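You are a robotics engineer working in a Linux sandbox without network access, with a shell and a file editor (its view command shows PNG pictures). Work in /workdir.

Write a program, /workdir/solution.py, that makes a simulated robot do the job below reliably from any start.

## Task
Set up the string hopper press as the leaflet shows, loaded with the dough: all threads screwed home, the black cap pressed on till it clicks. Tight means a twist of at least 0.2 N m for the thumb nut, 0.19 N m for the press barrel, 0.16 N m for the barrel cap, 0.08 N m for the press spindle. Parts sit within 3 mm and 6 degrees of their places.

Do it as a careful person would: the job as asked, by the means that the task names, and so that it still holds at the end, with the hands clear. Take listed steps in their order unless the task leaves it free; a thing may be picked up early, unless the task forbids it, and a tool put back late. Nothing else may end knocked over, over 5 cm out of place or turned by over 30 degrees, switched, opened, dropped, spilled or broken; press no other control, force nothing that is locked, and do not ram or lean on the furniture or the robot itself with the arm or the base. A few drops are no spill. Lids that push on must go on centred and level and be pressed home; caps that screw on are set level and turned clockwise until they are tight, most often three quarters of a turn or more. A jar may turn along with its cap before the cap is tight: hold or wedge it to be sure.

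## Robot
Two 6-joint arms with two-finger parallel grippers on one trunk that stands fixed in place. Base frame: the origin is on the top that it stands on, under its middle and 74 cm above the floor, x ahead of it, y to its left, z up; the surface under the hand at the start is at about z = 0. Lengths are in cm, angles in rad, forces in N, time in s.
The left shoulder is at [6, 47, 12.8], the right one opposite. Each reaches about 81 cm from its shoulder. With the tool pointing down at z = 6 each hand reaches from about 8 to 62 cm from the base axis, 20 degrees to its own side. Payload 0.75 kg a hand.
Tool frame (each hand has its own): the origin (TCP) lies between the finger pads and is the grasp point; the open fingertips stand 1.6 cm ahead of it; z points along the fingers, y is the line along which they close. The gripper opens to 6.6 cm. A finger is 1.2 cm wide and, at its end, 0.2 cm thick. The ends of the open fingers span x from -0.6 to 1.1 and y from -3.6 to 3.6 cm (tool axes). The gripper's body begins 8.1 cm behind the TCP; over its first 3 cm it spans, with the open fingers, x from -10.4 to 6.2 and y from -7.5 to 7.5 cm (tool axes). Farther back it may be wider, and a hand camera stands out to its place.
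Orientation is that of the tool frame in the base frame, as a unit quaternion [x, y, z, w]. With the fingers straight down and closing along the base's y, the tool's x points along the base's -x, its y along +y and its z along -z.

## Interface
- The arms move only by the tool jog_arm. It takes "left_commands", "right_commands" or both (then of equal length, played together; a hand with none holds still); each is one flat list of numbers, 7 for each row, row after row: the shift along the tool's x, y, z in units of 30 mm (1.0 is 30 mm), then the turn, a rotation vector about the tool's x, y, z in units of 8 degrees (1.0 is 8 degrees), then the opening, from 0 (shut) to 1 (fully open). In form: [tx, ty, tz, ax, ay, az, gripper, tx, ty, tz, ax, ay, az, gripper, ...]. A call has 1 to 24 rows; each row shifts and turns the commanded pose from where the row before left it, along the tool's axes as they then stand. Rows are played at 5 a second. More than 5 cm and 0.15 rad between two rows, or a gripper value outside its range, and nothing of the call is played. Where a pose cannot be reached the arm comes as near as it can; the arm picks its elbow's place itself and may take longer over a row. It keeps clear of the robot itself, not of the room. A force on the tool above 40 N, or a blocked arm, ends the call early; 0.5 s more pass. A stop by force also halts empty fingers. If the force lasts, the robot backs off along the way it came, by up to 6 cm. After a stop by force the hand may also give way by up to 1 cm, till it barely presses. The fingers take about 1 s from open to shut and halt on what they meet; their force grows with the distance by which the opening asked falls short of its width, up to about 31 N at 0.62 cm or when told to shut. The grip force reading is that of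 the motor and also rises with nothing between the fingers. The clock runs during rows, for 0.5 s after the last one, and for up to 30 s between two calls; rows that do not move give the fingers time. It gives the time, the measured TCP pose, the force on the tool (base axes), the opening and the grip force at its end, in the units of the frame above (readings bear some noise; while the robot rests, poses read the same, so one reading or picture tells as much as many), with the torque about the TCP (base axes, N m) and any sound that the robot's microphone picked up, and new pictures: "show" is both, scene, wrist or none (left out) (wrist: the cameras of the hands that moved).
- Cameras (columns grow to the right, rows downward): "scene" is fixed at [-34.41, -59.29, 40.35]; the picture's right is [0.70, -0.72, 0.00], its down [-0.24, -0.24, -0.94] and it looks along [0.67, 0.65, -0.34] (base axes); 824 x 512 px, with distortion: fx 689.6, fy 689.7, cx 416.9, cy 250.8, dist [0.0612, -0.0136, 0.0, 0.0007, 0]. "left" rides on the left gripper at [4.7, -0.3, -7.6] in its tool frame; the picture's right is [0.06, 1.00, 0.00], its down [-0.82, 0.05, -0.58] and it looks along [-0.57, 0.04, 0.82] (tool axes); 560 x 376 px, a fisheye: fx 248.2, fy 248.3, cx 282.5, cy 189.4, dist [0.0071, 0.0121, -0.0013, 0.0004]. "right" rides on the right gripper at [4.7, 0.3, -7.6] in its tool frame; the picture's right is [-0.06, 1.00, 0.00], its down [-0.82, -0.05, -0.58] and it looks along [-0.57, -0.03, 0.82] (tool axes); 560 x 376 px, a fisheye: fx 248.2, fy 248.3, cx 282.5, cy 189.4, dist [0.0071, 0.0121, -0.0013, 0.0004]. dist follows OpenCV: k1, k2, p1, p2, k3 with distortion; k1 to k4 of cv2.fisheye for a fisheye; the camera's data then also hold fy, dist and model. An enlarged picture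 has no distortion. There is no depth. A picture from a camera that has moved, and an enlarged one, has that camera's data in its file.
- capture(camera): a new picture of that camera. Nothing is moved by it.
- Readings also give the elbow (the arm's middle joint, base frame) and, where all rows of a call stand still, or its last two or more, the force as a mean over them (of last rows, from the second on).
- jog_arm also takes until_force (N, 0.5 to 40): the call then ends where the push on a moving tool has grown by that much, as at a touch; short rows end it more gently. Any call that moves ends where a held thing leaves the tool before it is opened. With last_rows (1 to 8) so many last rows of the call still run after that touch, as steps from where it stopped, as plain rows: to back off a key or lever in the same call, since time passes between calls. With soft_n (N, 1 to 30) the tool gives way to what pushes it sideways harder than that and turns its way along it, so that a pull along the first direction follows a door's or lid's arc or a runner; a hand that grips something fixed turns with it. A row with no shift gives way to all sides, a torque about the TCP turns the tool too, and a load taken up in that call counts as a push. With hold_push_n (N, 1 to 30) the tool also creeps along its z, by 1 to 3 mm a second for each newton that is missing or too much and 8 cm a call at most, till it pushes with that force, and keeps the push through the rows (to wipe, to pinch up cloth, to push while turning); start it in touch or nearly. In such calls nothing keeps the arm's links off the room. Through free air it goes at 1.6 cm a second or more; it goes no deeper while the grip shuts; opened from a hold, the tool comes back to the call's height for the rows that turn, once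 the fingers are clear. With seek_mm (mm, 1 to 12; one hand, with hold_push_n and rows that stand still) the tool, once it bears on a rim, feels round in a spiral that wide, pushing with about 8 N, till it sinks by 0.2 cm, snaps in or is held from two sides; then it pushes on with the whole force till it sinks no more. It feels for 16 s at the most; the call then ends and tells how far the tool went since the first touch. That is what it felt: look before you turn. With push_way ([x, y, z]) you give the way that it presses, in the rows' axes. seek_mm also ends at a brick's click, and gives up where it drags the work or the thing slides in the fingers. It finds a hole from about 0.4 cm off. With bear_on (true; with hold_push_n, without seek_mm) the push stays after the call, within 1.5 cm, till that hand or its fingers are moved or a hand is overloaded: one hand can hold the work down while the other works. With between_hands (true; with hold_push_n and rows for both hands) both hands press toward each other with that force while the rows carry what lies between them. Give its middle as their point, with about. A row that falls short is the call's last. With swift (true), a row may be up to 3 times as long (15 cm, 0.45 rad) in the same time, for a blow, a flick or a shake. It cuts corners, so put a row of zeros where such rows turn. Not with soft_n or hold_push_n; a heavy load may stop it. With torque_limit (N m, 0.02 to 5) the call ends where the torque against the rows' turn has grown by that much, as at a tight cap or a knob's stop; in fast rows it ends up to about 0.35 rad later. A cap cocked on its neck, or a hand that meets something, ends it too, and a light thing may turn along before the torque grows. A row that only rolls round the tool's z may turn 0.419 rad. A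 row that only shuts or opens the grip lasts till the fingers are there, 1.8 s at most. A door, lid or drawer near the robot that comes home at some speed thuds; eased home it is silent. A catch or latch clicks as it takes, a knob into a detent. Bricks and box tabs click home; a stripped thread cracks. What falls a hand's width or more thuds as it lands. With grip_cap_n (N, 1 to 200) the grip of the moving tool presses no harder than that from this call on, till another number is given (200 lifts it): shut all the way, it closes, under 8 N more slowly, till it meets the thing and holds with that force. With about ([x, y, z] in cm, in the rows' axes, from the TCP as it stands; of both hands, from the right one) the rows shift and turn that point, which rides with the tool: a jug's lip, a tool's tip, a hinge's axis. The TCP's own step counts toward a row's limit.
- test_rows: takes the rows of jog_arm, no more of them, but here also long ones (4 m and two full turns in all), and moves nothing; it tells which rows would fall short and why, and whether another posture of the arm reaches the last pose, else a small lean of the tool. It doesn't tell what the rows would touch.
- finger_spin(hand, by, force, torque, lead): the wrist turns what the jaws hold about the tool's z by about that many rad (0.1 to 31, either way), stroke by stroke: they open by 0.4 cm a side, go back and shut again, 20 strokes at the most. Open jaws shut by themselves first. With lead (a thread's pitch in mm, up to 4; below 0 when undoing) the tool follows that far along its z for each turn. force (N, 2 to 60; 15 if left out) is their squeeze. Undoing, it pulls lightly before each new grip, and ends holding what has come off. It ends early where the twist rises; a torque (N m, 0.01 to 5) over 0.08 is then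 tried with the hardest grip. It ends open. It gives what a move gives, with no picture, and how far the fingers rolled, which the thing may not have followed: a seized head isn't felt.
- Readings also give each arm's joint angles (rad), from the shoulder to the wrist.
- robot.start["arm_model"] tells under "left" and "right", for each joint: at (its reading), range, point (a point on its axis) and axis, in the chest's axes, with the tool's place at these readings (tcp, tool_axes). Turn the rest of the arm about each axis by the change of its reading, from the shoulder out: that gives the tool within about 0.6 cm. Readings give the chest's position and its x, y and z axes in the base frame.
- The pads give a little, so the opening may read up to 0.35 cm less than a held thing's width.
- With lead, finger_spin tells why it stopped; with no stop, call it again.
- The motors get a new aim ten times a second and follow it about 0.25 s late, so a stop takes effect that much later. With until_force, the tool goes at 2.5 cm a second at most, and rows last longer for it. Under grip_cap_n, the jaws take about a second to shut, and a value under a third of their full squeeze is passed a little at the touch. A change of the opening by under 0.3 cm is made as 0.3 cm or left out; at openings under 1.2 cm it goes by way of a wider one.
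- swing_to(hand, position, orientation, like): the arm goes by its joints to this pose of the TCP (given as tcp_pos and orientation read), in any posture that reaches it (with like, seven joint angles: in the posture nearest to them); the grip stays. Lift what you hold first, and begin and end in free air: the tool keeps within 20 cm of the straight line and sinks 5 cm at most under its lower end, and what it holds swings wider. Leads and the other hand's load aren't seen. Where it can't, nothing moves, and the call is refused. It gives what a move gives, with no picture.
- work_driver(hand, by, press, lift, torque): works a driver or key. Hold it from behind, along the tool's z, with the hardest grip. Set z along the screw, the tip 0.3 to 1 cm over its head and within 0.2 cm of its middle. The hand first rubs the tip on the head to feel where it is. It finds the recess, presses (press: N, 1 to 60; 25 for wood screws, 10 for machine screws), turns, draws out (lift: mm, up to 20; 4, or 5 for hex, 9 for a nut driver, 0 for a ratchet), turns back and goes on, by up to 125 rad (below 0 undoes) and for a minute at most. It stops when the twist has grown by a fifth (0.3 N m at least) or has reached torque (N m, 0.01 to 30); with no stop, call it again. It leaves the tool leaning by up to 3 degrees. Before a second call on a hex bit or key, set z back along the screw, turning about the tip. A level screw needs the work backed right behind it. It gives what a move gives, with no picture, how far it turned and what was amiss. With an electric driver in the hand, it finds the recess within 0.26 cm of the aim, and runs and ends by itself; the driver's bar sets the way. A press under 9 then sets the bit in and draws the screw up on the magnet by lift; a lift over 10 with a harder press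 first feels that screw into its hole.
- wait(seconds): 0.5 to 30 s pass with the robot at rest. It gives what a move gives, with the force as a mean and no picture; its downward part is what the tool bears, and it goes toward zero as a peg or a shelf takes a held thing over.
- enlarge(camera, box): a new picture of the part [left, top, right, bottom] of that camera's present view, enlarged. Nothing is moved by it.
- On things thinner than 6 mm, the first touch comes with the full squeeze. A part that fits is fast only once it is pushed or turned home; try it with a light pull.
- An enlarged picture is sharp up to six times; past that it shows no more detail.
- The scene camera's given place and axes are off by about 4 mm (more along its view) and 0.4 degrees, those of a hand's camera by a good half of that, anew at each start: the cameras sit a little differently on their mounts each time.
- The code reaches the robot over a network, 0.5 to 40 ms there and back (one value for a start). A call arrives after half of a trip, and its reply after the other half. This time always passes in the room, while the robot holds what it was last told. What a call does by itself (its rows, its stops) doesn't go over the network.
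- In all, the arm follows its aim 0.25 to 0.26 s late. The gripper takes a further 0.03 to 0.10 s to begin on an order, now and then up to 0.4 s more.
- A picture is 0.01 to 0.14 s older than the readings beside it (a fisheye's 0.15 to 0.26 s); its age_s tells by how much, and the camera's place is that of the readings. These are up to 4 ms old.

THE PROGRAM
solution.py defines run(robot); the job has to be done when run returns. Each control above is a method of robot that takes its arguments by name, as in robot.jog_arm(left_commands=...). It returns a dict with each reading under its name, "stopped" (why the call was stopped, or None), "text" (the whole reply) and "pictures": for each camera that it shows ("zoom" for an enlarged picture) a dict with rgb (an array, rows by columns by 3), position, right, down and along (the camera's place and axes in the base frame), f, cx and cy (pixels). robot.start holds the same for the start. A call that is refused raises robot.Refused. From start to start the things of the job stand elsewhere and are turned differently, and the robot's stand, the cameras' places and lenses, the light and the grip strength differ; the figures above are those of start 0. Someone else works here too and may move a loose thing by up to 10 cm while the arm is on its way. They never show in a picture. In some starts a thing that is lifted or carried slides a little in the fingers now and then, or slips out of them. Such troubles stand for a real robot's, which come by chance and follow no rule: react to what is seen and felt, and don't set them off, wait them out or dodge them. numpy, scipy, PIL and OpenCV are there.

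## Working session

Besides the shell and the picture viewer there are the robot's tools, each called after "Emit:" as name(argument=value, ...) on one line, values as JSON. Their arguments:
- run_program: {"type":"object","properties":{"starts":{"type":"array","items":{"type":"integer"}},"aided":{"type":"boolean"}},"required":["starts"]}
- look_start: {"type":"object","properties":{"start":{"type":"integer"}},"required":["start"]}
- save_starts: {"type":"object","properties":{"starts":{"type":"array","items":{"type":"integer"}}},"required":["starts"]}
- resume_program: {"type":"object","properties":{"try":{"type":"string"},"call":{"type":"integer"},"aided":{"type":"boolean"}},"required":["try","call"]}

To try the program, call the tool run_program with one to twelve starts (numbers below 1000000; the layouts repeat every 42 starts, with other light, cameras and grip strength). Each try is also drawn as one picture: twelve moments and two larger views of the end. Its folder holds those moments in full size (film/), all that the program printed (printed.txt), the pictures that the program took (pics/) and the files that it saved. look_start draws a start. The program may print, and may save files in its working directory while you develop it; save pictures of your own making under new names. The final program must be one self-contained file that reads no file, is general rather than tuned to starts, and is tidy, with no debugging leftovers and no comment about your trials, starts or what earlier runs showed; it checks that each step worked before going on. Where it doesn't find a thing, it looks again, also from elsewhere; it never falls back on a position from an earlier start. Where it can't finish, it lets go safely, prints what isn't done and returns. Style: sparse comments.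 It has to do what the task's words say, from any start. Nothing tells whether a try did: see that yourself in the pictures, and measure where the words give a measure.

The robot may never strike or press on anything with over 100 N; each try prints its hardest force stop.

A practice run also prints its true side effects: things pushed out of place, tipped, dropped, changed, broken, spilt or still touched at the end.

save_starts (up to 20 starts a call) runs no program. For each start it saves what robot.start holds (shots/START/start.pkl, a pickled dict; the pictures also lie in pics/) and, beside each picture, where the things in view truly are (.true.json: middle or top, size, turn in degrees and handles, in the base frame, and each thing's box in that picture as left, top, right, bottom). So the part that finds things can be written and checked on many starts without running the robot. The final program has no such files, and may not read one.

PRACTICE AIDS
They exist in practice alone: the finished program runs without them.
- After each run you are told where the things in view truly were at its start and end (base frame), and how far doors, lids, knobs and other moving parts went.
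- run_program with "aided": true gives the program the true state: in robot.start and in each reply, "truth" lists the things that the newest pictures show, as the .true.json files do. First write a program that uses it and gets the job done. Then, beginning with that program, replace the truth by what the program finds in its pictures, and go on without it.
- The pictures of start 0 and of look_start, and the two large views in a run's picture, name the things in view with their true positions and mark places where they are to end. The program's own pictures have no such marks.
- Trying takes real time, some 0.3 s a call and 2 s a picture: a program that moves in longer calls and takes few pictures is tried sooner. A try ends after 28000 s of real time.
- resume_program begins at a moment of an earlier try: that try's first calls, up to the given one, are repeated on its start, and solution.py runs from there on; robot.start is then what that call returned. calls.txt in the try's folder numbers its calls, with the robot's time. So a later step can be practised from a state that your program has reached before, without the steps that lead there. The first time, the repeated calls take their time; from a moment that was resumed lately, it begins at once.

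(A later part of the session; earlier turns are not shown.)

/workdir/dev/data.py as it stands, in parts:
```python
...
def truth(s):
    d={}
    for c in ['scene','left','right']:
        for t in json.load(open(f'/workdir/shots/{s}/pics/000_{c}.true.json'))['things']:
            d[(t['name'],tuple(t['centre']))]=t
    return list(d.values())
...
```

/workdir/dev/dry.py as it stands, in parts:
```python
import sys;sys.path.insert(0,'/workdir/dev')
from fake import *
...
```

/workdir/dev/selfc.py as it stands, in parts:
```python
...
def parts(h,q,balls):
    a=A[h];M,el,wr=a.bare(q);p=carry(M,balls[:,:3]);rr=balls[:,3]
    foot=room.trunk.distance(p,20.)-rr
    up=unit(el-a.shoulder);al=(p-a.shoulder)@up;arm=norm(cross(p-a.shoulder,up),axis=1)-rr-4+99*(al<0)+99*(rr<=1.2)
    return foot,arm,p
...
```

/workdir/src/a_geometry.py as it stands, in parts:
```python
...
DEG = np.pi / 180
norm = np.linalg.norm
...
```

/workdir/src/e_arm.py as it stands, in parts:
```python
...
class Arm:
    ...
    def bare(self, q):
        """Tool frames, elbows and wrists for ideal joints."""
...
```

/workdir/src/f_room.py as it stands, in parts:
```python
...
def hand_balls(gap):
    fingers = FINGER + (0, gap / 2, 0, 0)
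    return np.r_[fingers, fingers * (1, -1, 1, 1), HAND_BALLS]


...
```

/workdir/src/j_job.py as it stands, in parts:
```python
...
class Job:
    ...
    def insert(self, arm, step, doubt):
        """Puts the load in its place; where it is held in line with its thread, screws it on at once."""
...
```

View /tmp/m.png

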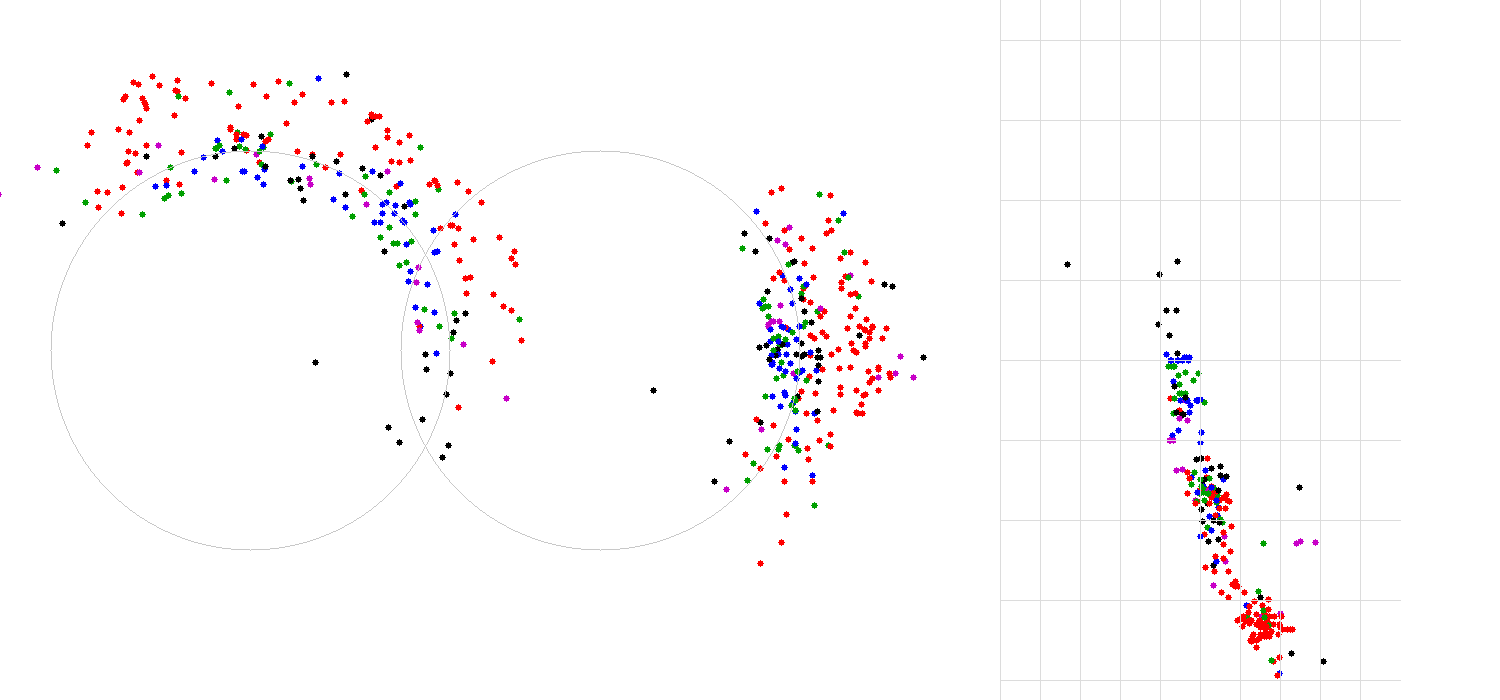

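```bash
cd /workdir && cat > /tmp/p.py <<'E'
import sys;sys.path.insert(0,'/workdir/dev')
from selfc import *
balls=hand_balls(6.6);rows=[]
for tag,S in(('B',B),('F',FREE)):
  for h,q in S:
    a=A[h];foot,arm,p=parts(h,q,balls);k=foot.argmin();loc=p[k]-a.shoulder*(1,1,0)
    if loc[2]<4.5 and foot[k]<4.6: rows.append((np.arctan2(-loc[1]*a.side,loc[0])/DEG,tag,foot[k],norm(loc[:2])-balls[k,3],loc[2],balls[k,2],a.bare(q)[0][2,2]))
for r in sorted(rows):
    if r[1]=='B' or r[2]<3.3: print('%4.0f %s c %.1f r %.1f z %.1f ballz %.1f lean %.0f'%(*r[:6],np.arccos(-r[6])/DEG),end=' | ')
print()
for n in range(20):
    for t in truth(n):
        for s in(1,-1):
            r=norm(np.subtract(t['centre'][:2],(6,47*s)))
            if r<18: print(n,t['name'],t['centre'],t['tilt'],round(r,1))
E
python /tmp/p.py | fold -w 230
```

```text
 -18 B c 2.2 r 12.5 z 3.1 ballz -4.0 lean 70 |  -17 F c 2.5 r 12.8 z 3.1 ballz -4.0 lean 70 |  -16 F c 1.8 r 12.5 z 1.8 ballz -4.0 lean 55 |  -16 F c 1.2 r 11.1 z 2.8 ballz -4.0 lean 55 |  -16 B c 1.2 r 11.2 z 2.8 ballz -4.0 lean 
55 |  -14 F c 2.7 r 13.4 z 1.8 ballz -4.0 lean 55 |  -14 F c 1.9 r 12.0 z 2.8 ballz -4.0 lean 55 |  -13 B c 0.8 r 11.4 z 1.4 ballz -2.9 lean 55 |  -13 F c 0.8 r 11.4 z 1.4 ballz -2.9 lean 55 |  -12 F c 2.8 r 13.0 z 2.8 ballz -4.0 
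lean 55 |  -11 B c 3.1 r 13.1 z 3.2 ballz -8.0 lean 55 |  -11 F c 3.1 r 13.1 z 3.2 ballz -8.0 lean 55 |   -3 B c 2.4 r 12.1 z 2.7 ballz 1.5 lean 45 |   -3 F c 2.4 r 12.1 z 2.7 ballz 1.5 lean 45 |   -2 F c 3.2 r 13.1 z 2.7 ballz 1.
5 lean 45 |    2 B c 3.5 r 13.6 z 2.4 ballz 1.5 lean 70 |    6 F c 2.9 r 13.1 z -1.2 ballz 1.5 lean 70 |    6 B c 1.2 r 11.2 z 2.4 ballz -8.0 lean 70 |    6 F c 2.1 r 12.1 z -1.2 ballz 1.5 lean 70 |    6 B c 1.9 r 11.9 z -1.2 ball
z 1.5 lean 70 |    6 B c 3.2 r 13.6 z 1.0 ballz -6.7 lean 55 |    7 B c 2.0 r 11.5 z 2.8 ballz 1.5 lean 45 |    7 F c 1.6 r 11.6 z 2.4 ballz -8.0 lean 70 |    7 F c 2.3 r 11.9 z 2.8 ballz 1.5 lean 45 |    8 F c 3.0 r 12.9 z 2.8 ba
llz 1.5 lean 45 |    8 B c 1.9 r 11.3 z 2.8 ballz 1.5 lean 55 |    8 F c 1.9 r 11.3 z 2.8 ballz 1.5 lean 55 |    9 B c 3.0 r 13.2 z 2.3 ballz 1.5 lean 55 |    9 F c 2.3 r 12.5 z 2.4 ballz -8.0 lean 70 |   10 B c 2.8 r 12.8 z 2.8 b
allz -1.3 lean 0 |   10 F c 3.0 r 13.0 z 2.8 ballz -1.3 lean 0 |   10 F c 3.1 r 13.4 z 2.4 ballz -8.0 lean 70 |   11 B c 0.4 r 10.5 z 2.1 ballz -8.0 lean 70 |   11 B c 1.7 r 11.1 z 2.8 ballz 1.5 lean 45 |   11 F c 2.0 r 11.6 z 2.8
 ballz 1.5 lean 45 |   11 F c 2.3 r 11.7 z 3.2 ballz 1.5 lean 55 |   11 F c 0.7 r 10.9 z 2.1 ballz -8.0 lean 70 |   12 F c 2.6 r 12.6 z 2.8 ballz 1.5 lean 45 |   12 F c 2.9 r 12.7 z 3.2 ballz 1.5 lean 55 |   13 F c 2.9 r 13.1 z 2.
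8 ballz -1.3 lean 15 |   13 B c 2.4 r 12.5 z 2.8 ballz -1.3 lean 15 |   13 F c 1.4 r 11.9 z 2.1 ballz -8.0 lean 70 |   14 F c 2.2 r 12.8 z 2.1 ballz -8.0 lean 70 |   16 F c 3.3 r 13.9 z 2.6 ballz -0.7 lean 30 |   17 F c 2.2 r 13.0
 z 1.5 ballz 1.5 lean 55 |   17 B c 0.3 r 10.8 z -0.7 ballz -1.3 lean 70 |   17 F c 1.3 r 12.0 z 1.5 ballz 1.5 lean 55 |   17 B c 0.5 r 11.0 z 1.5 ballz 1.5 lean 55 |   17 F c 0.5 r 11.0 z 1.5 ballz 1.5 lean 55 |   18 F c 2.4 r 13
.2 z 1.8 ballz -0.2 lean 30 |   18 B c 3.1 r 13.9 z 2.3 ballz 0.2 lean 0 |   18 F c 3.1 r 13.9 z 2.3 ballz 0.2 lean 0 |   18 B c 1.8 r 12.6 z 1.8 ballz -0.2 lean 30 |   19 F c 2.5 r 13.1 z 2.8 ballz -2.9 lean 45 |   19 B c 2.8 r 1
3.9 z 0.2 ballz 1.5 lean 55 |   19 F c 2.8 r 13.8 z 0.2 ballz 1.5 lean 55 |   20 F c 1.6 r 11.9 z 2.9 ballz -2.0 lean 70 |   20 B c 1.9 r 12.9 z 1.7 ballz -0.2 lean 0 |   20 F c 1.9 r 12.9 z 1.7 ballz -0.2 lean 0 |   20 B c 2.1 r 
12.6 z 2.8 ballz -2.9 lean 45 |   20 F c 2.7 r 13.7 z 2.2 ballz -0.7 lean 0 |   20 F c 0.5 r 11.0 z -0.8 ballz -0.7 lean 70 |   20 B c 3.5 r 14.1 z 3.2 ballz -0.7 lean 0 |   21 F c 2.3 r 12.9 z 2.9 ballz -2.0 lean 70 |   22 B c 1.
1 r 11.0 z 2.8 ballz -1.3 lean 70 |   22 F c 1.2 r 11.1 z 2.8 ballz -1.3 lean 70 |   23 F c 3.1 r 13.7 z 2.9 ballz 1.5 lean 30 |   24 F c 0.2 r 10.8 z -0.5 ballz 0.6 lean 70 |   24 F c 2.4 r 12.7 z 2.9 ballz 1.5 lean 30 |   24 B c
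 3.0 r 13.7 z 2.8 ballz -1.3 lean 0 |   24 B c 2.0 r 12.1 z 2.9 ballz 1.5 lean 30 |   26 B c 3.0 r 12.5 z 3.7 ballz 1.5 lean 70 |   26 F c 3.0 r 12.6 z 3.7 ballz 1.5 lean 70 |   26 F c 0.9 r 11.1 z -1.1 ballz 0.9 lean 70 |   29 F 
c 1.4 r 11.7 z -1.1 ballz 1.5 lean 70 |   30 F c 3.0 r 12.9 z 3.2 ballz 1.5 lean 70 |   30 B c 2.4 r 12.1 z 3.1 ballz 1.5 lean 70 |   30 F c 2.4 r 12.1 z 3.1 ballz 1.5 lean 70 |   32 B c 2.2 r 11.9 z 3.0 ballz 1.5 lean 30 |   32 F
 c 2.2 r 11.9 z 3.0 ballz 1.5 lean 30 |   32 B c 3.6 r 13.7 z 3.2 ballz -0.7 lean 0 |   32 F c 2.9 r 12.9 z 3.0 ballz 1.5 lean 30 |   33 F c 2.7 r 12.5 z 3.7 ballz -10.0 lean 70 |   33 F c 0.5 r 10.4 z -1.0 ballz -0.7 lean 70 |   
33 B c 2.6 r 12.3 z 3.7 ballz -10.0 lean 70 |   35 F c -0.3 r 10.1 z -0.3 ballz -1.3 lean 70 |   35 F c 1.3 r 11.8 z -0.5 ballz -11.8 lean 70 |   36 B c 3.6 r 13.5 z 3.2 ballz -0.7 lean 0 |   37 F c 0.6 r 10.9 z -0.5 ballz -11.8 l
ean 70 |   39 B c 3.3 r 13.3 z 2.7 ballz -0.2 lean 0 |   40 B c -0.2 r 10.1 z -0.5 ballz -11.8 lean 70 |   40 F c -0.2 r 10.1 z -0.5 ballz -11.8 lean 70 |   40 F c 2.9 r 12.7 z 3.1 ballz -4.0 lean 30 |   40 F c 2.8 r 12.9 z 2.2 ba
llz 1.5 lean 70 |   40 B c 2.6 r 12.4 z 3.1 ballz -4.0 lean 30 |   40 F c 1.9 r 11.9 z 2.2 ballz 1.5 lean 70 |   41 F c 0.0 r 10.1 z -0.6 ballz -2.0 lean 70 |   41 B c 2.8 r 12.5 z 3.0 ballz 1.5 lean 30 |   42 F c 3.0 r 12.7 z 3.0
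 ballz 1.5 lean 30 |   42 B c 2.4 r 12.5 z 2.0 ballz 1.5 lean 15 |   42 F c 2.9 r 13.0 z 2.0 ballz 1.5 lean 15 |   43 B c 2.9 r 12.6 z 3.0 ballz 1.5 lean 70 |   43 B c 2.8 r 12.2 z 3.2 ballz 1.5 lean 70 |   43 F c 2.9 r 12.4 z 3.2
 ballz 1.5 lean 70 |   44 B c 1.8 r 11.9 z 2.0 ballz 1.5 lean 55 |   44 F c 1.8 r 11.9 z 2.0 ballz 1.5 lean 55 |   45 F c -0.8 r 9.5 z 0.1 ballz -2.9 lean 70 |   45 B c -0.9 r 9.4 z 0.1 ballz -2.9 lean 70 |   46 F c 2.7 r 12.6 z 2
.5 ballz 1.5 lean 55 |   47 B c -0.5 r 9.6 z -0.4 ballz -2.9 lean 70 |   47 F c -0.5 r 9.6 z -0.4 ballz -2.9 lean 70 |   50 B c 3.1 r 12.4 z 3.7 ballz -1.3 lean 45 |   50 F c 3.1 r 12.4 z 3.7 ballz -1.3 lean 45 |   50 B c 3.4 r 13
.2 z 3.1 ballz -5.3 lean 55 |   50 F c 3.2 r 13.6 z 1.4 ballz -11.8 lean 70 |   51 F c 3.3 r 13.0 z 3.0 ballz 1.5 lean 15 |   51 B c 1.4 r 11.6 z 1.7 ballz 1.5 lean 45 |   51 B c 2.5 r 12.0 z 3.0 ballz 1.5 lean 15 |   51 F c 2.5 r
 12.0 z 3.0 ballz 1.5 lean 15 |   53 F c 1.8 r 12.0 z 1.9 ballz 1.2 lean 45 |   53 B c 3.3 r 13.4 z 2.7 ballz -0.2 lean 0 |   53 F c 2.5 r 12.9 z 1.4 ballz -11.8 lean 70 |   54 B c 2.5 r 12.8 z 2.0 ballz 1.5 lean 15 |   54 F c 2.8
 r 13.1 z 2.0 ballz 1.5 lean 15 |   55 B c 2.0 r 12.5 z 1.4 ballz -11.8 lean 70 |   55 B c 0.9 r 11.1 z 1.8 ballz 1.5 lean 30 |   55 F c 0.9 r 11.1 z 1.8 ballz 1.5 lean 30 |   56 F c 2.7 r 12.8 z 2.6 ballz 0.2 lean 45 |   56 B c 1
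.5 r 11.8 z 2.0 ballz -0.2 lean 15 |   56 F c 1.5 r 11.8 z 2.0 ballz -0.2 lean 15 |   56 F c 2.4 r 12.6 z 2.5 ballz -0.7 lean 15 |   56 F c 1.7 r 12.1 z 1.8 ballz 1.5 lean 30 |   57 F c 3.2 r 13.3 z 2.8 ballz -1.3 lean 0 |   57 F 
c 2.6 r 13.1 z 1.8 ballz 1.5 lean 30 |   57 B c 2.3 r 12.6 z 2.2 ballz -0.7 lean 0 |   57 F c 2.3 r 12.6 z 2.2 ballz -0.7 lean 0 |   58 B c 2.5 r 13.0 z 2.1 ballz 0.9 lean 15 |   58 F c 2.6 r 13.1 z 2.1 ballz 0.9 lean 15 |   59 F 
c 2.7 r 13.2 z 2.3 ballz 0.2 lean 0 |   60 B c 1.8 r 12.4 z 1.9 ballz 0.6 lean 0 |   60 F c 1.8 r 12.4 z 1.9 ballz 0.6 lean 0 |   60 F c 2.5 r 12.6 z 3.2 ballz -4.0 lean 55 |   60 B c 1.7 r 11.5 z 2.6 ballz 1.5 lean 55 |   61 F c 
1.8 r 11.7 z 2.6 ballz 1.5 lean 55 |   61 B c 0.9 r 11.1 z 1.9 ballz 1.5 lean 30 |   61 F c 0.9 r 11.1 z 1.9 ballz 1.5 lean 30 |   61 B c 3.1 r 13.4 z 2.9 ballz 1.5 lean 45 |   61 F c 2.4 r 12.7 z 2.6 ballz 1.5 lean 55 |   62 F c 
1.8 r 11.6 z 3.2 ballz -4.0 lean 55 |   62 F c 3.0 r 13.4 z 2.7 ballz -0.2 lean 0 |   62 B c 2.6 r 13.3 z 2.3 ballz 0.2 lean 0 |   62 F c 3.2 r 13.5 z 2.9 ballz 1.5 lean 55 |   62 B c 3.1 r 13.0 z 4.1 ballz -11.8 lean 45 |   62 B 
c 3.2 r 13.2 z 3.3 ballz 1.5 lean 70 |   62 F c 3.2 r 13.2 z 3.3 ballz 1.5 lean 70 |   63 F c 2.7 r 13.2 z 2.8 ballz -1.3 lean 0 |   63 F c 3.0 r 14.0 z 0.3 ballz 1.5 lean 55 |   63 B c 2.5 r 13.2 z 2.2 ballz -0.7 lean 0 |   63 B 
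c 2.6 r 12.8 z 3.3 ballz -2.9 lean 15 |   63 F c 2.6 r 12.8 z 3.3 ballz -2.9 lean 15 |   63 F c 2.3 r 13.1 z 2.0 ballz 1.5 lean 30 |   63 F c 2.0 r 13.0 z 0.3 ballz 1.5 lean 55 |   64 F c 1.5 r 12.1 z 2.0 ballz 1.5 lean 30 |   64 
B c 1.9 r 12.9 z 0.3 ballz 1.5 lean 55 |   64 B c 1.0 r 11.8 z 1.6 ballz 1.5 lean 45 |   65 F c 1.0 r 11.7 z 2.3 ballz -4.0 lean 55 |   65 F c 2.9 r 13.6 z 2.7 ballz -0.2 lean 0 |   65 B c 0.9 r 11.6 z 2.3 ballz -4.0 lean 55 |   6
5 F c 2.1 r 13.2 z -0.2 ballz 0.6 lean 55 |   65 F c 1.3 r 12.2 z 1.8 ballz 1.5 lean 45 |   66 F c 2.2 r 13.2 z 1.8 ballz 1.5 lean 45 |   66 F c 2.8 r 13.7 z 2.2 ballz 1.5 lean 45 |   66 F c 1.1 r 12.2 z -0.2 ballz 0.6 lean 55 |  
 66 B c 2.0 r 13.0 z 1.9 ballz 0.6 lean 0 |   66 F c 2.0 r 13.0 z 1.9 ballz 0.6 lean 0 |   66 F c 3.1 r 14.1 z 2.0 ballz 1.5 lean 45 |   67 B c 1.9 r 12.7 z 2.2 ballz 1.5 lean 45 |   67 F c 1.9 r 12.7 z 2.2 ballz 1.5 lean 45 |   6
7 F c 0.1 r 11.2 z -0.2 ballz 0.6 lean 55 |   68 B c 2.0 r 12.8 z 2.3 ballz 0.2 lean 0 |   68 F c 2.9 r 13.7 z 2.7 ballz -0.2 lean 0 |   68 F c 2.0 r 12.9 z 2.3 ballz 0.2 lean 0 |   69 F c 1.3 r 12.5 z -0.3 ballz -1.3 lean 70 |   
69 F c 2.7 r 13.4 z 2.5 ballz 1.5 lean 0 |   69 B c -0.2 r 10.8 z -0.1 ballz 0.2 lean 55 |   69 B c 2.6 r 13.3 z 2.5 ballz 1.5 lean 0 |   69 F c 2.6 r 13.3 z 2.5 ballz 1.5 lean 0 |   69 F c 1.9 r 12.5 z 2.4 ballz 1.5 lean 45 |   6
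9 F c 2.2 r 13.1 z 1.9 ballz 1.5 lean 55 |   69 F c 2.9 r 13.4 z 3.2 ballz -5.3 lean 45 |   69 B c 0.4 r 11.5 z -0.3 ballz -1.3 lean 70 |   70 F c 0.4 r 11.5 z -0.3 ballz -1.3 lean 70 |   70 B c 1.3 r 12.2 z 1.7 ballz 1.5 lean 55 
|   70 F c 1.3 r 12.2 z 1.7 ballz 1.5 lean 55 |   70 F c 2.1 r 12.4 z 3.2 ballz -5.3 lean 45 |   70 F c 2.6 r 13.5 z 2.3 ballz 0.2 lean 0 |   70 B c 1.8 r 12.0 z 3.2 ballz -5.3 lean 45 |   71 F c 1.8 r 12.6 z 1.9 ballz 0.6 lean 0 
|   71 F c 3.1 r 14.0 z 2.1 ballz 1.2 lean 55 |   71 B c 1.6 r 12.4 z 1.9 ballz 0.6 lean 0 |   71 B c 3.5 r 14.6 z 1.3 ballz -13.0 lean 70 |   71 F c 2.3 r 13.4 z -0.1 ballz -2.0 lean 70 |   71 B c 1.4 r 12.0 z 2.2 ballz -0.7 lean
 45 |   71 F c 1.6 r 12.2 z 2.2 ballz -0.7 lean 45 |   71 F c 2.8 r 13.4 z 2.6 ballz 0.2 lean 15 |   72 F c 3.0 r 13.0 z 3.3 ballz 1.5 lean 15 |   72 B c 2.5 r 13.0 z 2.6 ballz 0.2 lean 15 |   72 F c 2.5 r 13.2 z 2.2 ballz -0.7 le
an 45 |   72 F c 3.1 r 14.0 z 2.2 ballz -0.7 lean 0 |   72 F c 2.1 r 12.8 z 2.0 ballz 1.5 lean 30 |   72 F c 1.3 r 11.7 z 2.1 ballz 1.5 lean 45 |   72 F c 2.3 r 13.2 z 1.7 ballz -0.2 lean 0 |   73 F c 1.3 r 11.8 z 2.0 ballz 1.5 le
an 30 |   73 F c 3.0 r 13.6 z 2.5 ballz 1.5 lean 0 |   73 F c 2.8 r 13.5 z 2.1 ballz 0.2 lean 15 |   73 B c 1.8 r 12.5 z 1.8 ballz 0.6 lean 15 |   73 F c 1.8 r 12.5 z 1.8 ballz 0.6 lean 15 |   73 F c 1.5 r 12.2 z 1.7 ballz -0.2 le
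an 0 |   74 B c 0.8 r 10.8 z 2.0 ballz 1.5 lean 30 |   74 F c 0.8 r 10.8 z 2.0 ballz 1.5 lean 30 |   74 B c 1.1 r 11.7 z 1.7 ballz -0.2 lean 0 |   74 F c 0.9 r 10.8 z 2.0 ballz 1.5 lean 45 |   74 B c 0.8 r 10.6 z 2.0 ballz 1.5 lea
n 45 |   74 B c 2.0 r 12.7 z 0.1 ballz 1.5 lean 70 |   74 F c 2.0 r 12.7 z 0.1 ballz 1.5 lean 70 |   75 F c 2.9 r 13.7 z 0.1 ballz 1.5 lean 70 |   75 F c 2.5 r 13.2 z 1.4 ballz 0.9 lean 15 |   76 F c 1.2 r 11.9 z 1.7 ballz -11.8 l
ean 55 |   76 F c 1.6 r 12.3 z 1.1 ballz 1.2 lean 15 |   76 B c 3.2 r 14.0 z 0.3 ballz -10.0 lean 70 |   76 F c 3.2 r 14.0 z 0.3 ballz -10.0 lean 70 |   77 F c 0.7 r 11.3 z 1.1 ballz 1.2 lean 15 |   78 F c 0.5 r 11.0 z 1.7 ballz -
11.8 lean 55 |   78 B c 0.2 r 10.8 z 1.1 ballz 1.2 lean 15 |   78 F c 2.5 r 11.4 z 3.5 ballz 1.5 lean 15 |   78 B c 2.7 r 13.0 z 2.3 ballz 0.2 lean 0 |   78 F c 2.7 r 13.0 z 2.3 ballz 0.2 lean 0 |   79 F c 3.2 r 13.2 z 2.9 ballz 1
.5 lean 70 |   79 F c 0.5 r 10.9 z 1.5 ballz -2.9 lean 45 |   79 B c 1.8 r 12.0 z 2.2 ballz -0.7 lean 0 |   79 F c 3.0 r 12.3 z 3.5 ballz 1.5 lean 15 |   80 B c 0.2 r 10.6 z 1.5 ballz -2.9 lean 45 |   80 F c 2.3 r 12.6 z 2.2 ballz
 -0.7 lean 0 |   80 F c 3.2 r 13.3 z 2.8 ballz -1.3 lean 0 |   80 B c 2.2 r 12.6 z 1.9 ballz 0.6 lean 0 |   80 F c 2.5 r 12.3 z 2.9 ballz 1.5 lean 70 |   80 F c 2.6 r 12.8 z 2.3 ballz 0.2 lean 0 |   80 F c 2.1 r 12.4 z 2.1 ballz -
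4.0 lean 45 |   81 B c -0.1 r 10.2 z 1.7 ballz -11.8 lean 55 |   81 F c -0.1 r 10.2 z 1.7 ballz -11.8 lean 55 |   81 F c 2.7 r 12.4 z 3.0 ballz 1.5 lean 30 |   81 B c 3.1 r 11.4 z 4.1 ballz 1.5 lean 30 |   81 F c 3.1 r 11.4 z 4.1 
ballz 1.5 lean 30 |   81 F c 1.9 r 11.3 z 2.9 ballz 1.5 lean 70 |   82 B c 1.8 r 10.9 z 2.9 ballz 1.5 lean 70 |   82 B c 3.3 r 13.4 z 2.7 ballz -4.0 lean 70 |   82 F c 1.3 r 11.5 z 2.1 ballz -4.0 lean 45 |   82 F c 2.1 r 11.4 z 3.
0 ballz 1.5 lean 30 |   83 B c 1.8 r 10.5 z 3.0 ballz 1.5 lean 30 |   83 F c 1.8 r 10.5 z 3.0 ballz 1.5 lean 30 |   84 B c 3.5 r 13.5 z 2.8 ballz -1.3 lean 0 |   85 F c 2.9 r 12.8 z 2.6 ballz 1.5 lean 55 |   86 F c 2.1 r 11.8 z 2.
6 ballz 1.5 lean 55 |   86 B c 1.4 r 10.6 z 2.5 ballz 1.5 lean 55 |   86 B c 2.6 r 12.7 z 2.3 ballz 0.2 lean 0 |   86 F c 2.7 r 12.8 z 2.3 ballz 0.2 lean 0 |   86 F c 1.6 r 10.9 z 2.6 ballz 1.5 lean 55 |   87 B c 0.7 r 11.0 z 1.3 
ballz -11.8 lean 70 |   87 F c 1.3 r 11.6 z 1.3 ballz -11.8 lean 70 |   88 F c 2.3 r 12.6 z 1.3 ballz -11.8 lean 70 |   89 B c 3.4 r 13.3 z 2.8 ballz -1.3 lean 0 |   89 F c 3.2 r 13.5 z 1.3 ballz -11.8 lean 70 |   90 F c 3.3 r 13.
1 z 2.8 ballz 1.5 lean 30 |   93 B c 3.8 r 12.2 z 4.4 ballz 1.5 lean 30 |   94 F c 2.5 r 12.3 z 2.6 ballz 1.5 lean 30 |   94 B c 3.9 r 12.9 z 4.4 ballz -4.0 lean 15 |   95 B c 3.3 r 11.1 z 4.4 ballz 1.5 lean 45 |   95 F c 3.3 r 11
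.1 z 4.4 ballz 1.5 lean 45 |   97 F c 1.7 r 11.4 z 2.5 ballz 1.5 lean 30 |   97 B c 1.6 r 11.2 z 2.5 ballz 1.5 lean 30 |   98 B c 4.0 r 13.4 z 4.0 ballz -2.9 lean 30 |   98 F c 2.6 r 13.0 z 1.7 ballz 0.6 lean 15 |   99 B c 1.6 r 1
1.9 z 1.7 ballz 0.6 lean 15 |   99 F c 1.7 r 12.0 z 1.7 ballz 0.6 lean 15 |   99 F c 2.9 r 12.6 z 3.6 ballz -5.3 lean 70 |  100 F c 2.2 r 11.6 z 3.6 ballz -5.3 lean 70 |  101 B c 1.9 r 11.2 z 3.6 ballz -5.3 lean 70 |  104 B c 2.8 
r 13.0 z 3.0 ballz -1.3 lean 15 |  104 F c 3.0 r 13.2 z 3.0 ballz -1.3 lean 15 |  105 F c 2.5 r 13.2 z 1.6 ballz 1.5 lean 45 |  105 B c 3.5 r 14.0 z 2.8 ballz -1.3 lean 0 |  105 B c 1.4 r 12.0 z 1.6 ballz 1.5 lean 45 |  105 F c 1.
5 r 12.2 z 1.6 ballz 1.5 lean 45 |  106 B c 3.0 r 13.4 z 2.7 ballz -0.2 lean 0 |  106 B c 3.1 r 13.2 z 3.5 ballz -4.0 lean 45 |  106 F c 3.1 r 13.2 z 3.5 ballz -4.0 lean 45 |  106 B c 2.9 r 13.5 z 2.2 ballz -0.7 lean 0 |  108 B c 
-0.3 r 10.5 z 0.6 ballz 1.5 lean 30 |  108 B c 2.3 r 12.3 z 2.9 ballz 1.5 lean 30 |  108 F c 2.3 r 12.3 z 2.9 ballz 1.5 lean 30 |  108 B c 1.4 r 11.3 z 2.5 ballz 1.5 lean 45 |  108 F c 1.5 r 11.4 z 2.5 ballz 1.5 lean 45 |  108 F c
 0.2 r 11.1 z 0.6 ballz 1.5 lean 30 |  109 B c 2.9 r 14.0 z 1.1 ballz -2.9 lean 45 |  109 F c 2.9 r 14.0 z 1.1 ballz -2.9 lean 45 |  110 F c 1.0 r 12.0 z 0.6 ballz 1.5 lean 30 |  110 B c 3.7 r 14.5 z 2.5 ballz 1.5 lean 0 |  110 F 
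c 2.9 r 13.1 z 3.2 ballz 1.5 lean 30 |  110 F c 1.7 r 12.8 z 0.9 ballz -2.0 lean 70 |  110 F c 2.0 r 12.3 z 2.6 ballz 1.5 lean 45 |  110 F c 2.7 r 13.3 z 2.6 ballz 1.5 lean 45 |  110 F c 1.9 r 13.0 z 0.6 ballz 1.5 lean 30 |  111 F
 c 0.7 r 11.8 z 0.9 ballz -2.0 lean 70 |  111 F c 3.1 r 13.9 z 2.5 ballz 1.5 lean 30 |  112 B c 1.9 r 12.9 z 1.9 ballz 0.6 lean 15 |  112 F c 1.9 r 12.9 z 1.9 ballz 0.6 lean 15 |  112 F c 2.3 r 13.0 z 2.5 ballz 1.5 lean 30 |  113 
F c -0.3 r 10.9 z 0.9 ballz -2.0 lean 70 |  113 F c 1.6 r 12.0 z 2.5 ballz 1.5 lean 30 |  113 B c 3.5 r 14.4 z 2.5 ballz 1.5 lean nan |  113 F c 2.8 r 13.7 z 2.2 ballz 0.2 lean 15 |  113 F c 3.2 r 14.0 z 2.8 ballz -1.3 lean 0 |  1
13 B c 2.4 r 13.3 z 2.2 ballz -0.7 lean 0 |  113 F c 2.4 r 13.3 z 2.2 ballz -0.7 lean 0 |  113 B c 3.0 r 13.1 z 3.7 ballz -2.9 lean 45 |  113 B c 2.6 r 13.5 z 2.3 ballz 0.2 lean 0 |  113 B c 2.5 r 13.7 z 0.9 ballz 1.5 lean 45 |  1
13 F c 3.1 r 13.2 z 3.7 ballz -2.9 lean 45 |  113 B c -0.6 r 10.5 z 0.9 ballz -2.0 lean 70 |  113 F c 2.7 r 13.6 z 2.3 ballz 0.2 lean 0 |  113 F c 2.5 r 13.1 z 2.9 ballz -2.0 lean 15 |  113 F c 2.7 r 13.9 z 0.9 ballz 1.5 lean 45 |
  113 B c 1.3 r 11.6 z 2.4 ballz 1.5 lean 30 |  114 B c 3.7 r 14.6 z 2.5 ballz 1.5 lean 0 |  114 B c 1.6 r 12.4 z 2.2 ballz -1.3 lean 15 |  114 F c 1.6 r 12.4 z 2.2 ballz -1.3 lean 15 |  115 F c 2.7 r 13.2 z 2.7 ballz 1.5 lean 55 
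|  115 F c 2.0 r 12.2 z 2.7 ballz 1.5 lean 55 |  115 B c 1.6 r 11.2 z 2.7 ballz 1.5 lean 55 |  115 F c 1.6 r 11.2 z 2.7 ballz 1.5 lean 55 |  116 B c 3.0 r 12.7 z 3.9 ballz -2.0 lean 45 |  116 B c 3.4 r 14.1 z 2.5 ballz 1.5 lean 0 
|  117 F c 2.4 r 13.4 z 1.7 ballz 0.9 lean 15 |  117 B c 3.4 r 14.0 z 2.6 ballz 1.5 lean 15 |  117 B c 1.9 r 12.8 z 1.7 ballz 0.9 lean 15 |  118 F c 3.2 r 13.8 z 2.5 ballz 1.5 lean 30 |  118 F c 2.5 r 12.9 z 2.5 ballz 1.5 lean 30 
|  119 F c 2.5 r 13.0 z 2.4 ballz 1.5 lean 45 |  119 F c 1.8 r 11.9 z 2.5 ballz 1.5 lean 30 |  119 B c 2.8 r 12.4 z 3.4 ballz 1.5 lean 15 |  119 F c 3.2 r 13.0 z 3.4 ballz 1.5 lean 15 |  119 B c 1.5 r 11.4 z 2.5 ballz 1.5 lean 30 
|  120 F c 1.8 r 12.0 z 2.4 ballz 1.5 lean 45 |  120 F c 3.2 r 13.8 z 1.9 ballz 0.6 lean 15 |  121 F c 1.2 r 11.4 z 2.0 ballz 1.5 lean 45 |  121 F c 2.3 r 12.9 z 1.9 ballz 0.6 lean 15 |  121 B c 2.2 r 12.8 z 1.6 ballz 0.9 lean 15 
|  121 B c 1.0 r 11.2 z 2.0 ballz 1.5 lean 45 |  126 B c 3.7 r 13.4 z 3.5 ballz -2.0 lean 0 |  129 B c 3.2 r 13.1 z 2.8 ballz 1.5 lean 15 |  129 F c 3.3 r 13.2 z 2.8 ballz 1.5 lean 15 |  139 B c 3.6 r 14.0 z 3.3 ballz -8.0 lean 70
 |  149 F c 2.4 r 16.2 z 0.9 ballz -11.8 lean 55 |  149 B c 2.3 r 16.2 z 0.9 ballz -11.8 lean 55 |  156 F c 0.1 r 14.9 z -1.1 ballz -11.8 lean 70 |  159 F c -0.6 r 14.2 z -1.1 ballz -11.8 lean 70 |  161 F c -1.5 r 14.8 z 0.8 ballz
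 -13.0 lean 70 |  162 B c -1.8 r 14.6 z 0.8 ballz -13.0 lean 70 | 
0 star disc [5.6, 30.9, 0.6] 0 16.1
1 ribbon disc [13.5, 31.7, 0.6] 0 17.0
1 dough roll [15.9, -35.9, 1.6] 89 14.9
2 star disc [22.2, 44.4, 1.5] 0 16.4
3 press piston [22.3, -45.8, 2.1] 26 16.3
4 noodle disc [12.0, 33.7, 0.6] 0 14.6
4 press spindle [22.3, -41.2, 2.2] 80 17.3
5 ribbon disc [14.9, 36.5, 0.6] 0 13.8
6 star disc [19.5, 35.6, 1.1] 19 17.7
8 star disc [13.8, 34.2, 0.6] 0 15.0
9 noodle disc [4.2, 30.2, 0.6] 0 16.9
10 noodle disc [10.7, 32.0, 0.6] 0 15.7
10 hand wheel [20.3, -39.0, 1.7] 15 16.4
12 ribbon disc [18.7, 44.1, 1.5] 0 13.0
13 star disc [17.0, 37.1, 0.6] 0 14.8
15 steel disc [14.6, -32.0, 1.5] 0 17.3
15 ribbon disc [3.4, 29.4, 0.6] 0 17.8
17 steel disc [22.0, -43.7, 1.5] 0 16.3
18 noodle disc [2.0, 30.7, 0.6] 0 16.8
18 dough roll [11.4, -32.6, 1.6] 90 15.4/tmp/p.py:9: RuntimeWarning: invalid value encountered in arccos
  if r[1]=='B' or r[2]<3.3: print('%4.0f %s c %.1f r %.1f z %.1f ballz %.1f lean %.0f'%(*r[:6],np.arccos(-r[6])/DEG),end=' | ')
```

```bash
cd /workdir && ls && wc -l src/*.py dev/*.py
```

```text
__pycache__
build.py
dev
log.txt
pics
runs
sent.txt
settle.txt
shots
solution.py
src
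start0
tools_list.py
    97 src/a_geometry.py
   192 src/b_solids.py
    69 src/c_parts.py
   231 src/d_view.py
   345 src/e_arm.py
   227 src/f_room.py
   159 src/g_sight.py
   324 src/g_spot.py
   283 src/h_hands.py
   146 src/i_base.py
   321 src/j_job.py
    90 dev/aid.py
    55 dev/aid_old.py
    46 dev/armfit.py
    43 dev/basic.py
    17 dev/bias.py
    47 dev/bundle.py
     1 dev/cfg.py
    19 dev/cls13.py
    35 dev/d13.py
    22 dev/data.py
    34 dev/dims.py
     8 dev/dry.py
    45 dev/drypatch.py
    25 dev/fake.py
    15 dev/fing.py
    43 dev/fingfit.py
    65 dev/geo.py
    28 dev/lib.py
    23 dev/looks.py
    41 dev/m_data.py
     6 dev/m_mech.py
    14 dev/m_nut.py
    19 dev/m_probe.py
    21 dev/m_self.py
    85 dev/mech.py
    12 dev/mont.py
    35 dev/parts13.py
    17 dev/pnp13.py
    20 dev/self15.py
    28 dev/selfc.py
     8 dev/showp.py
     7 dev/tmp.py
    14 dev/why.py
  3382 total
```

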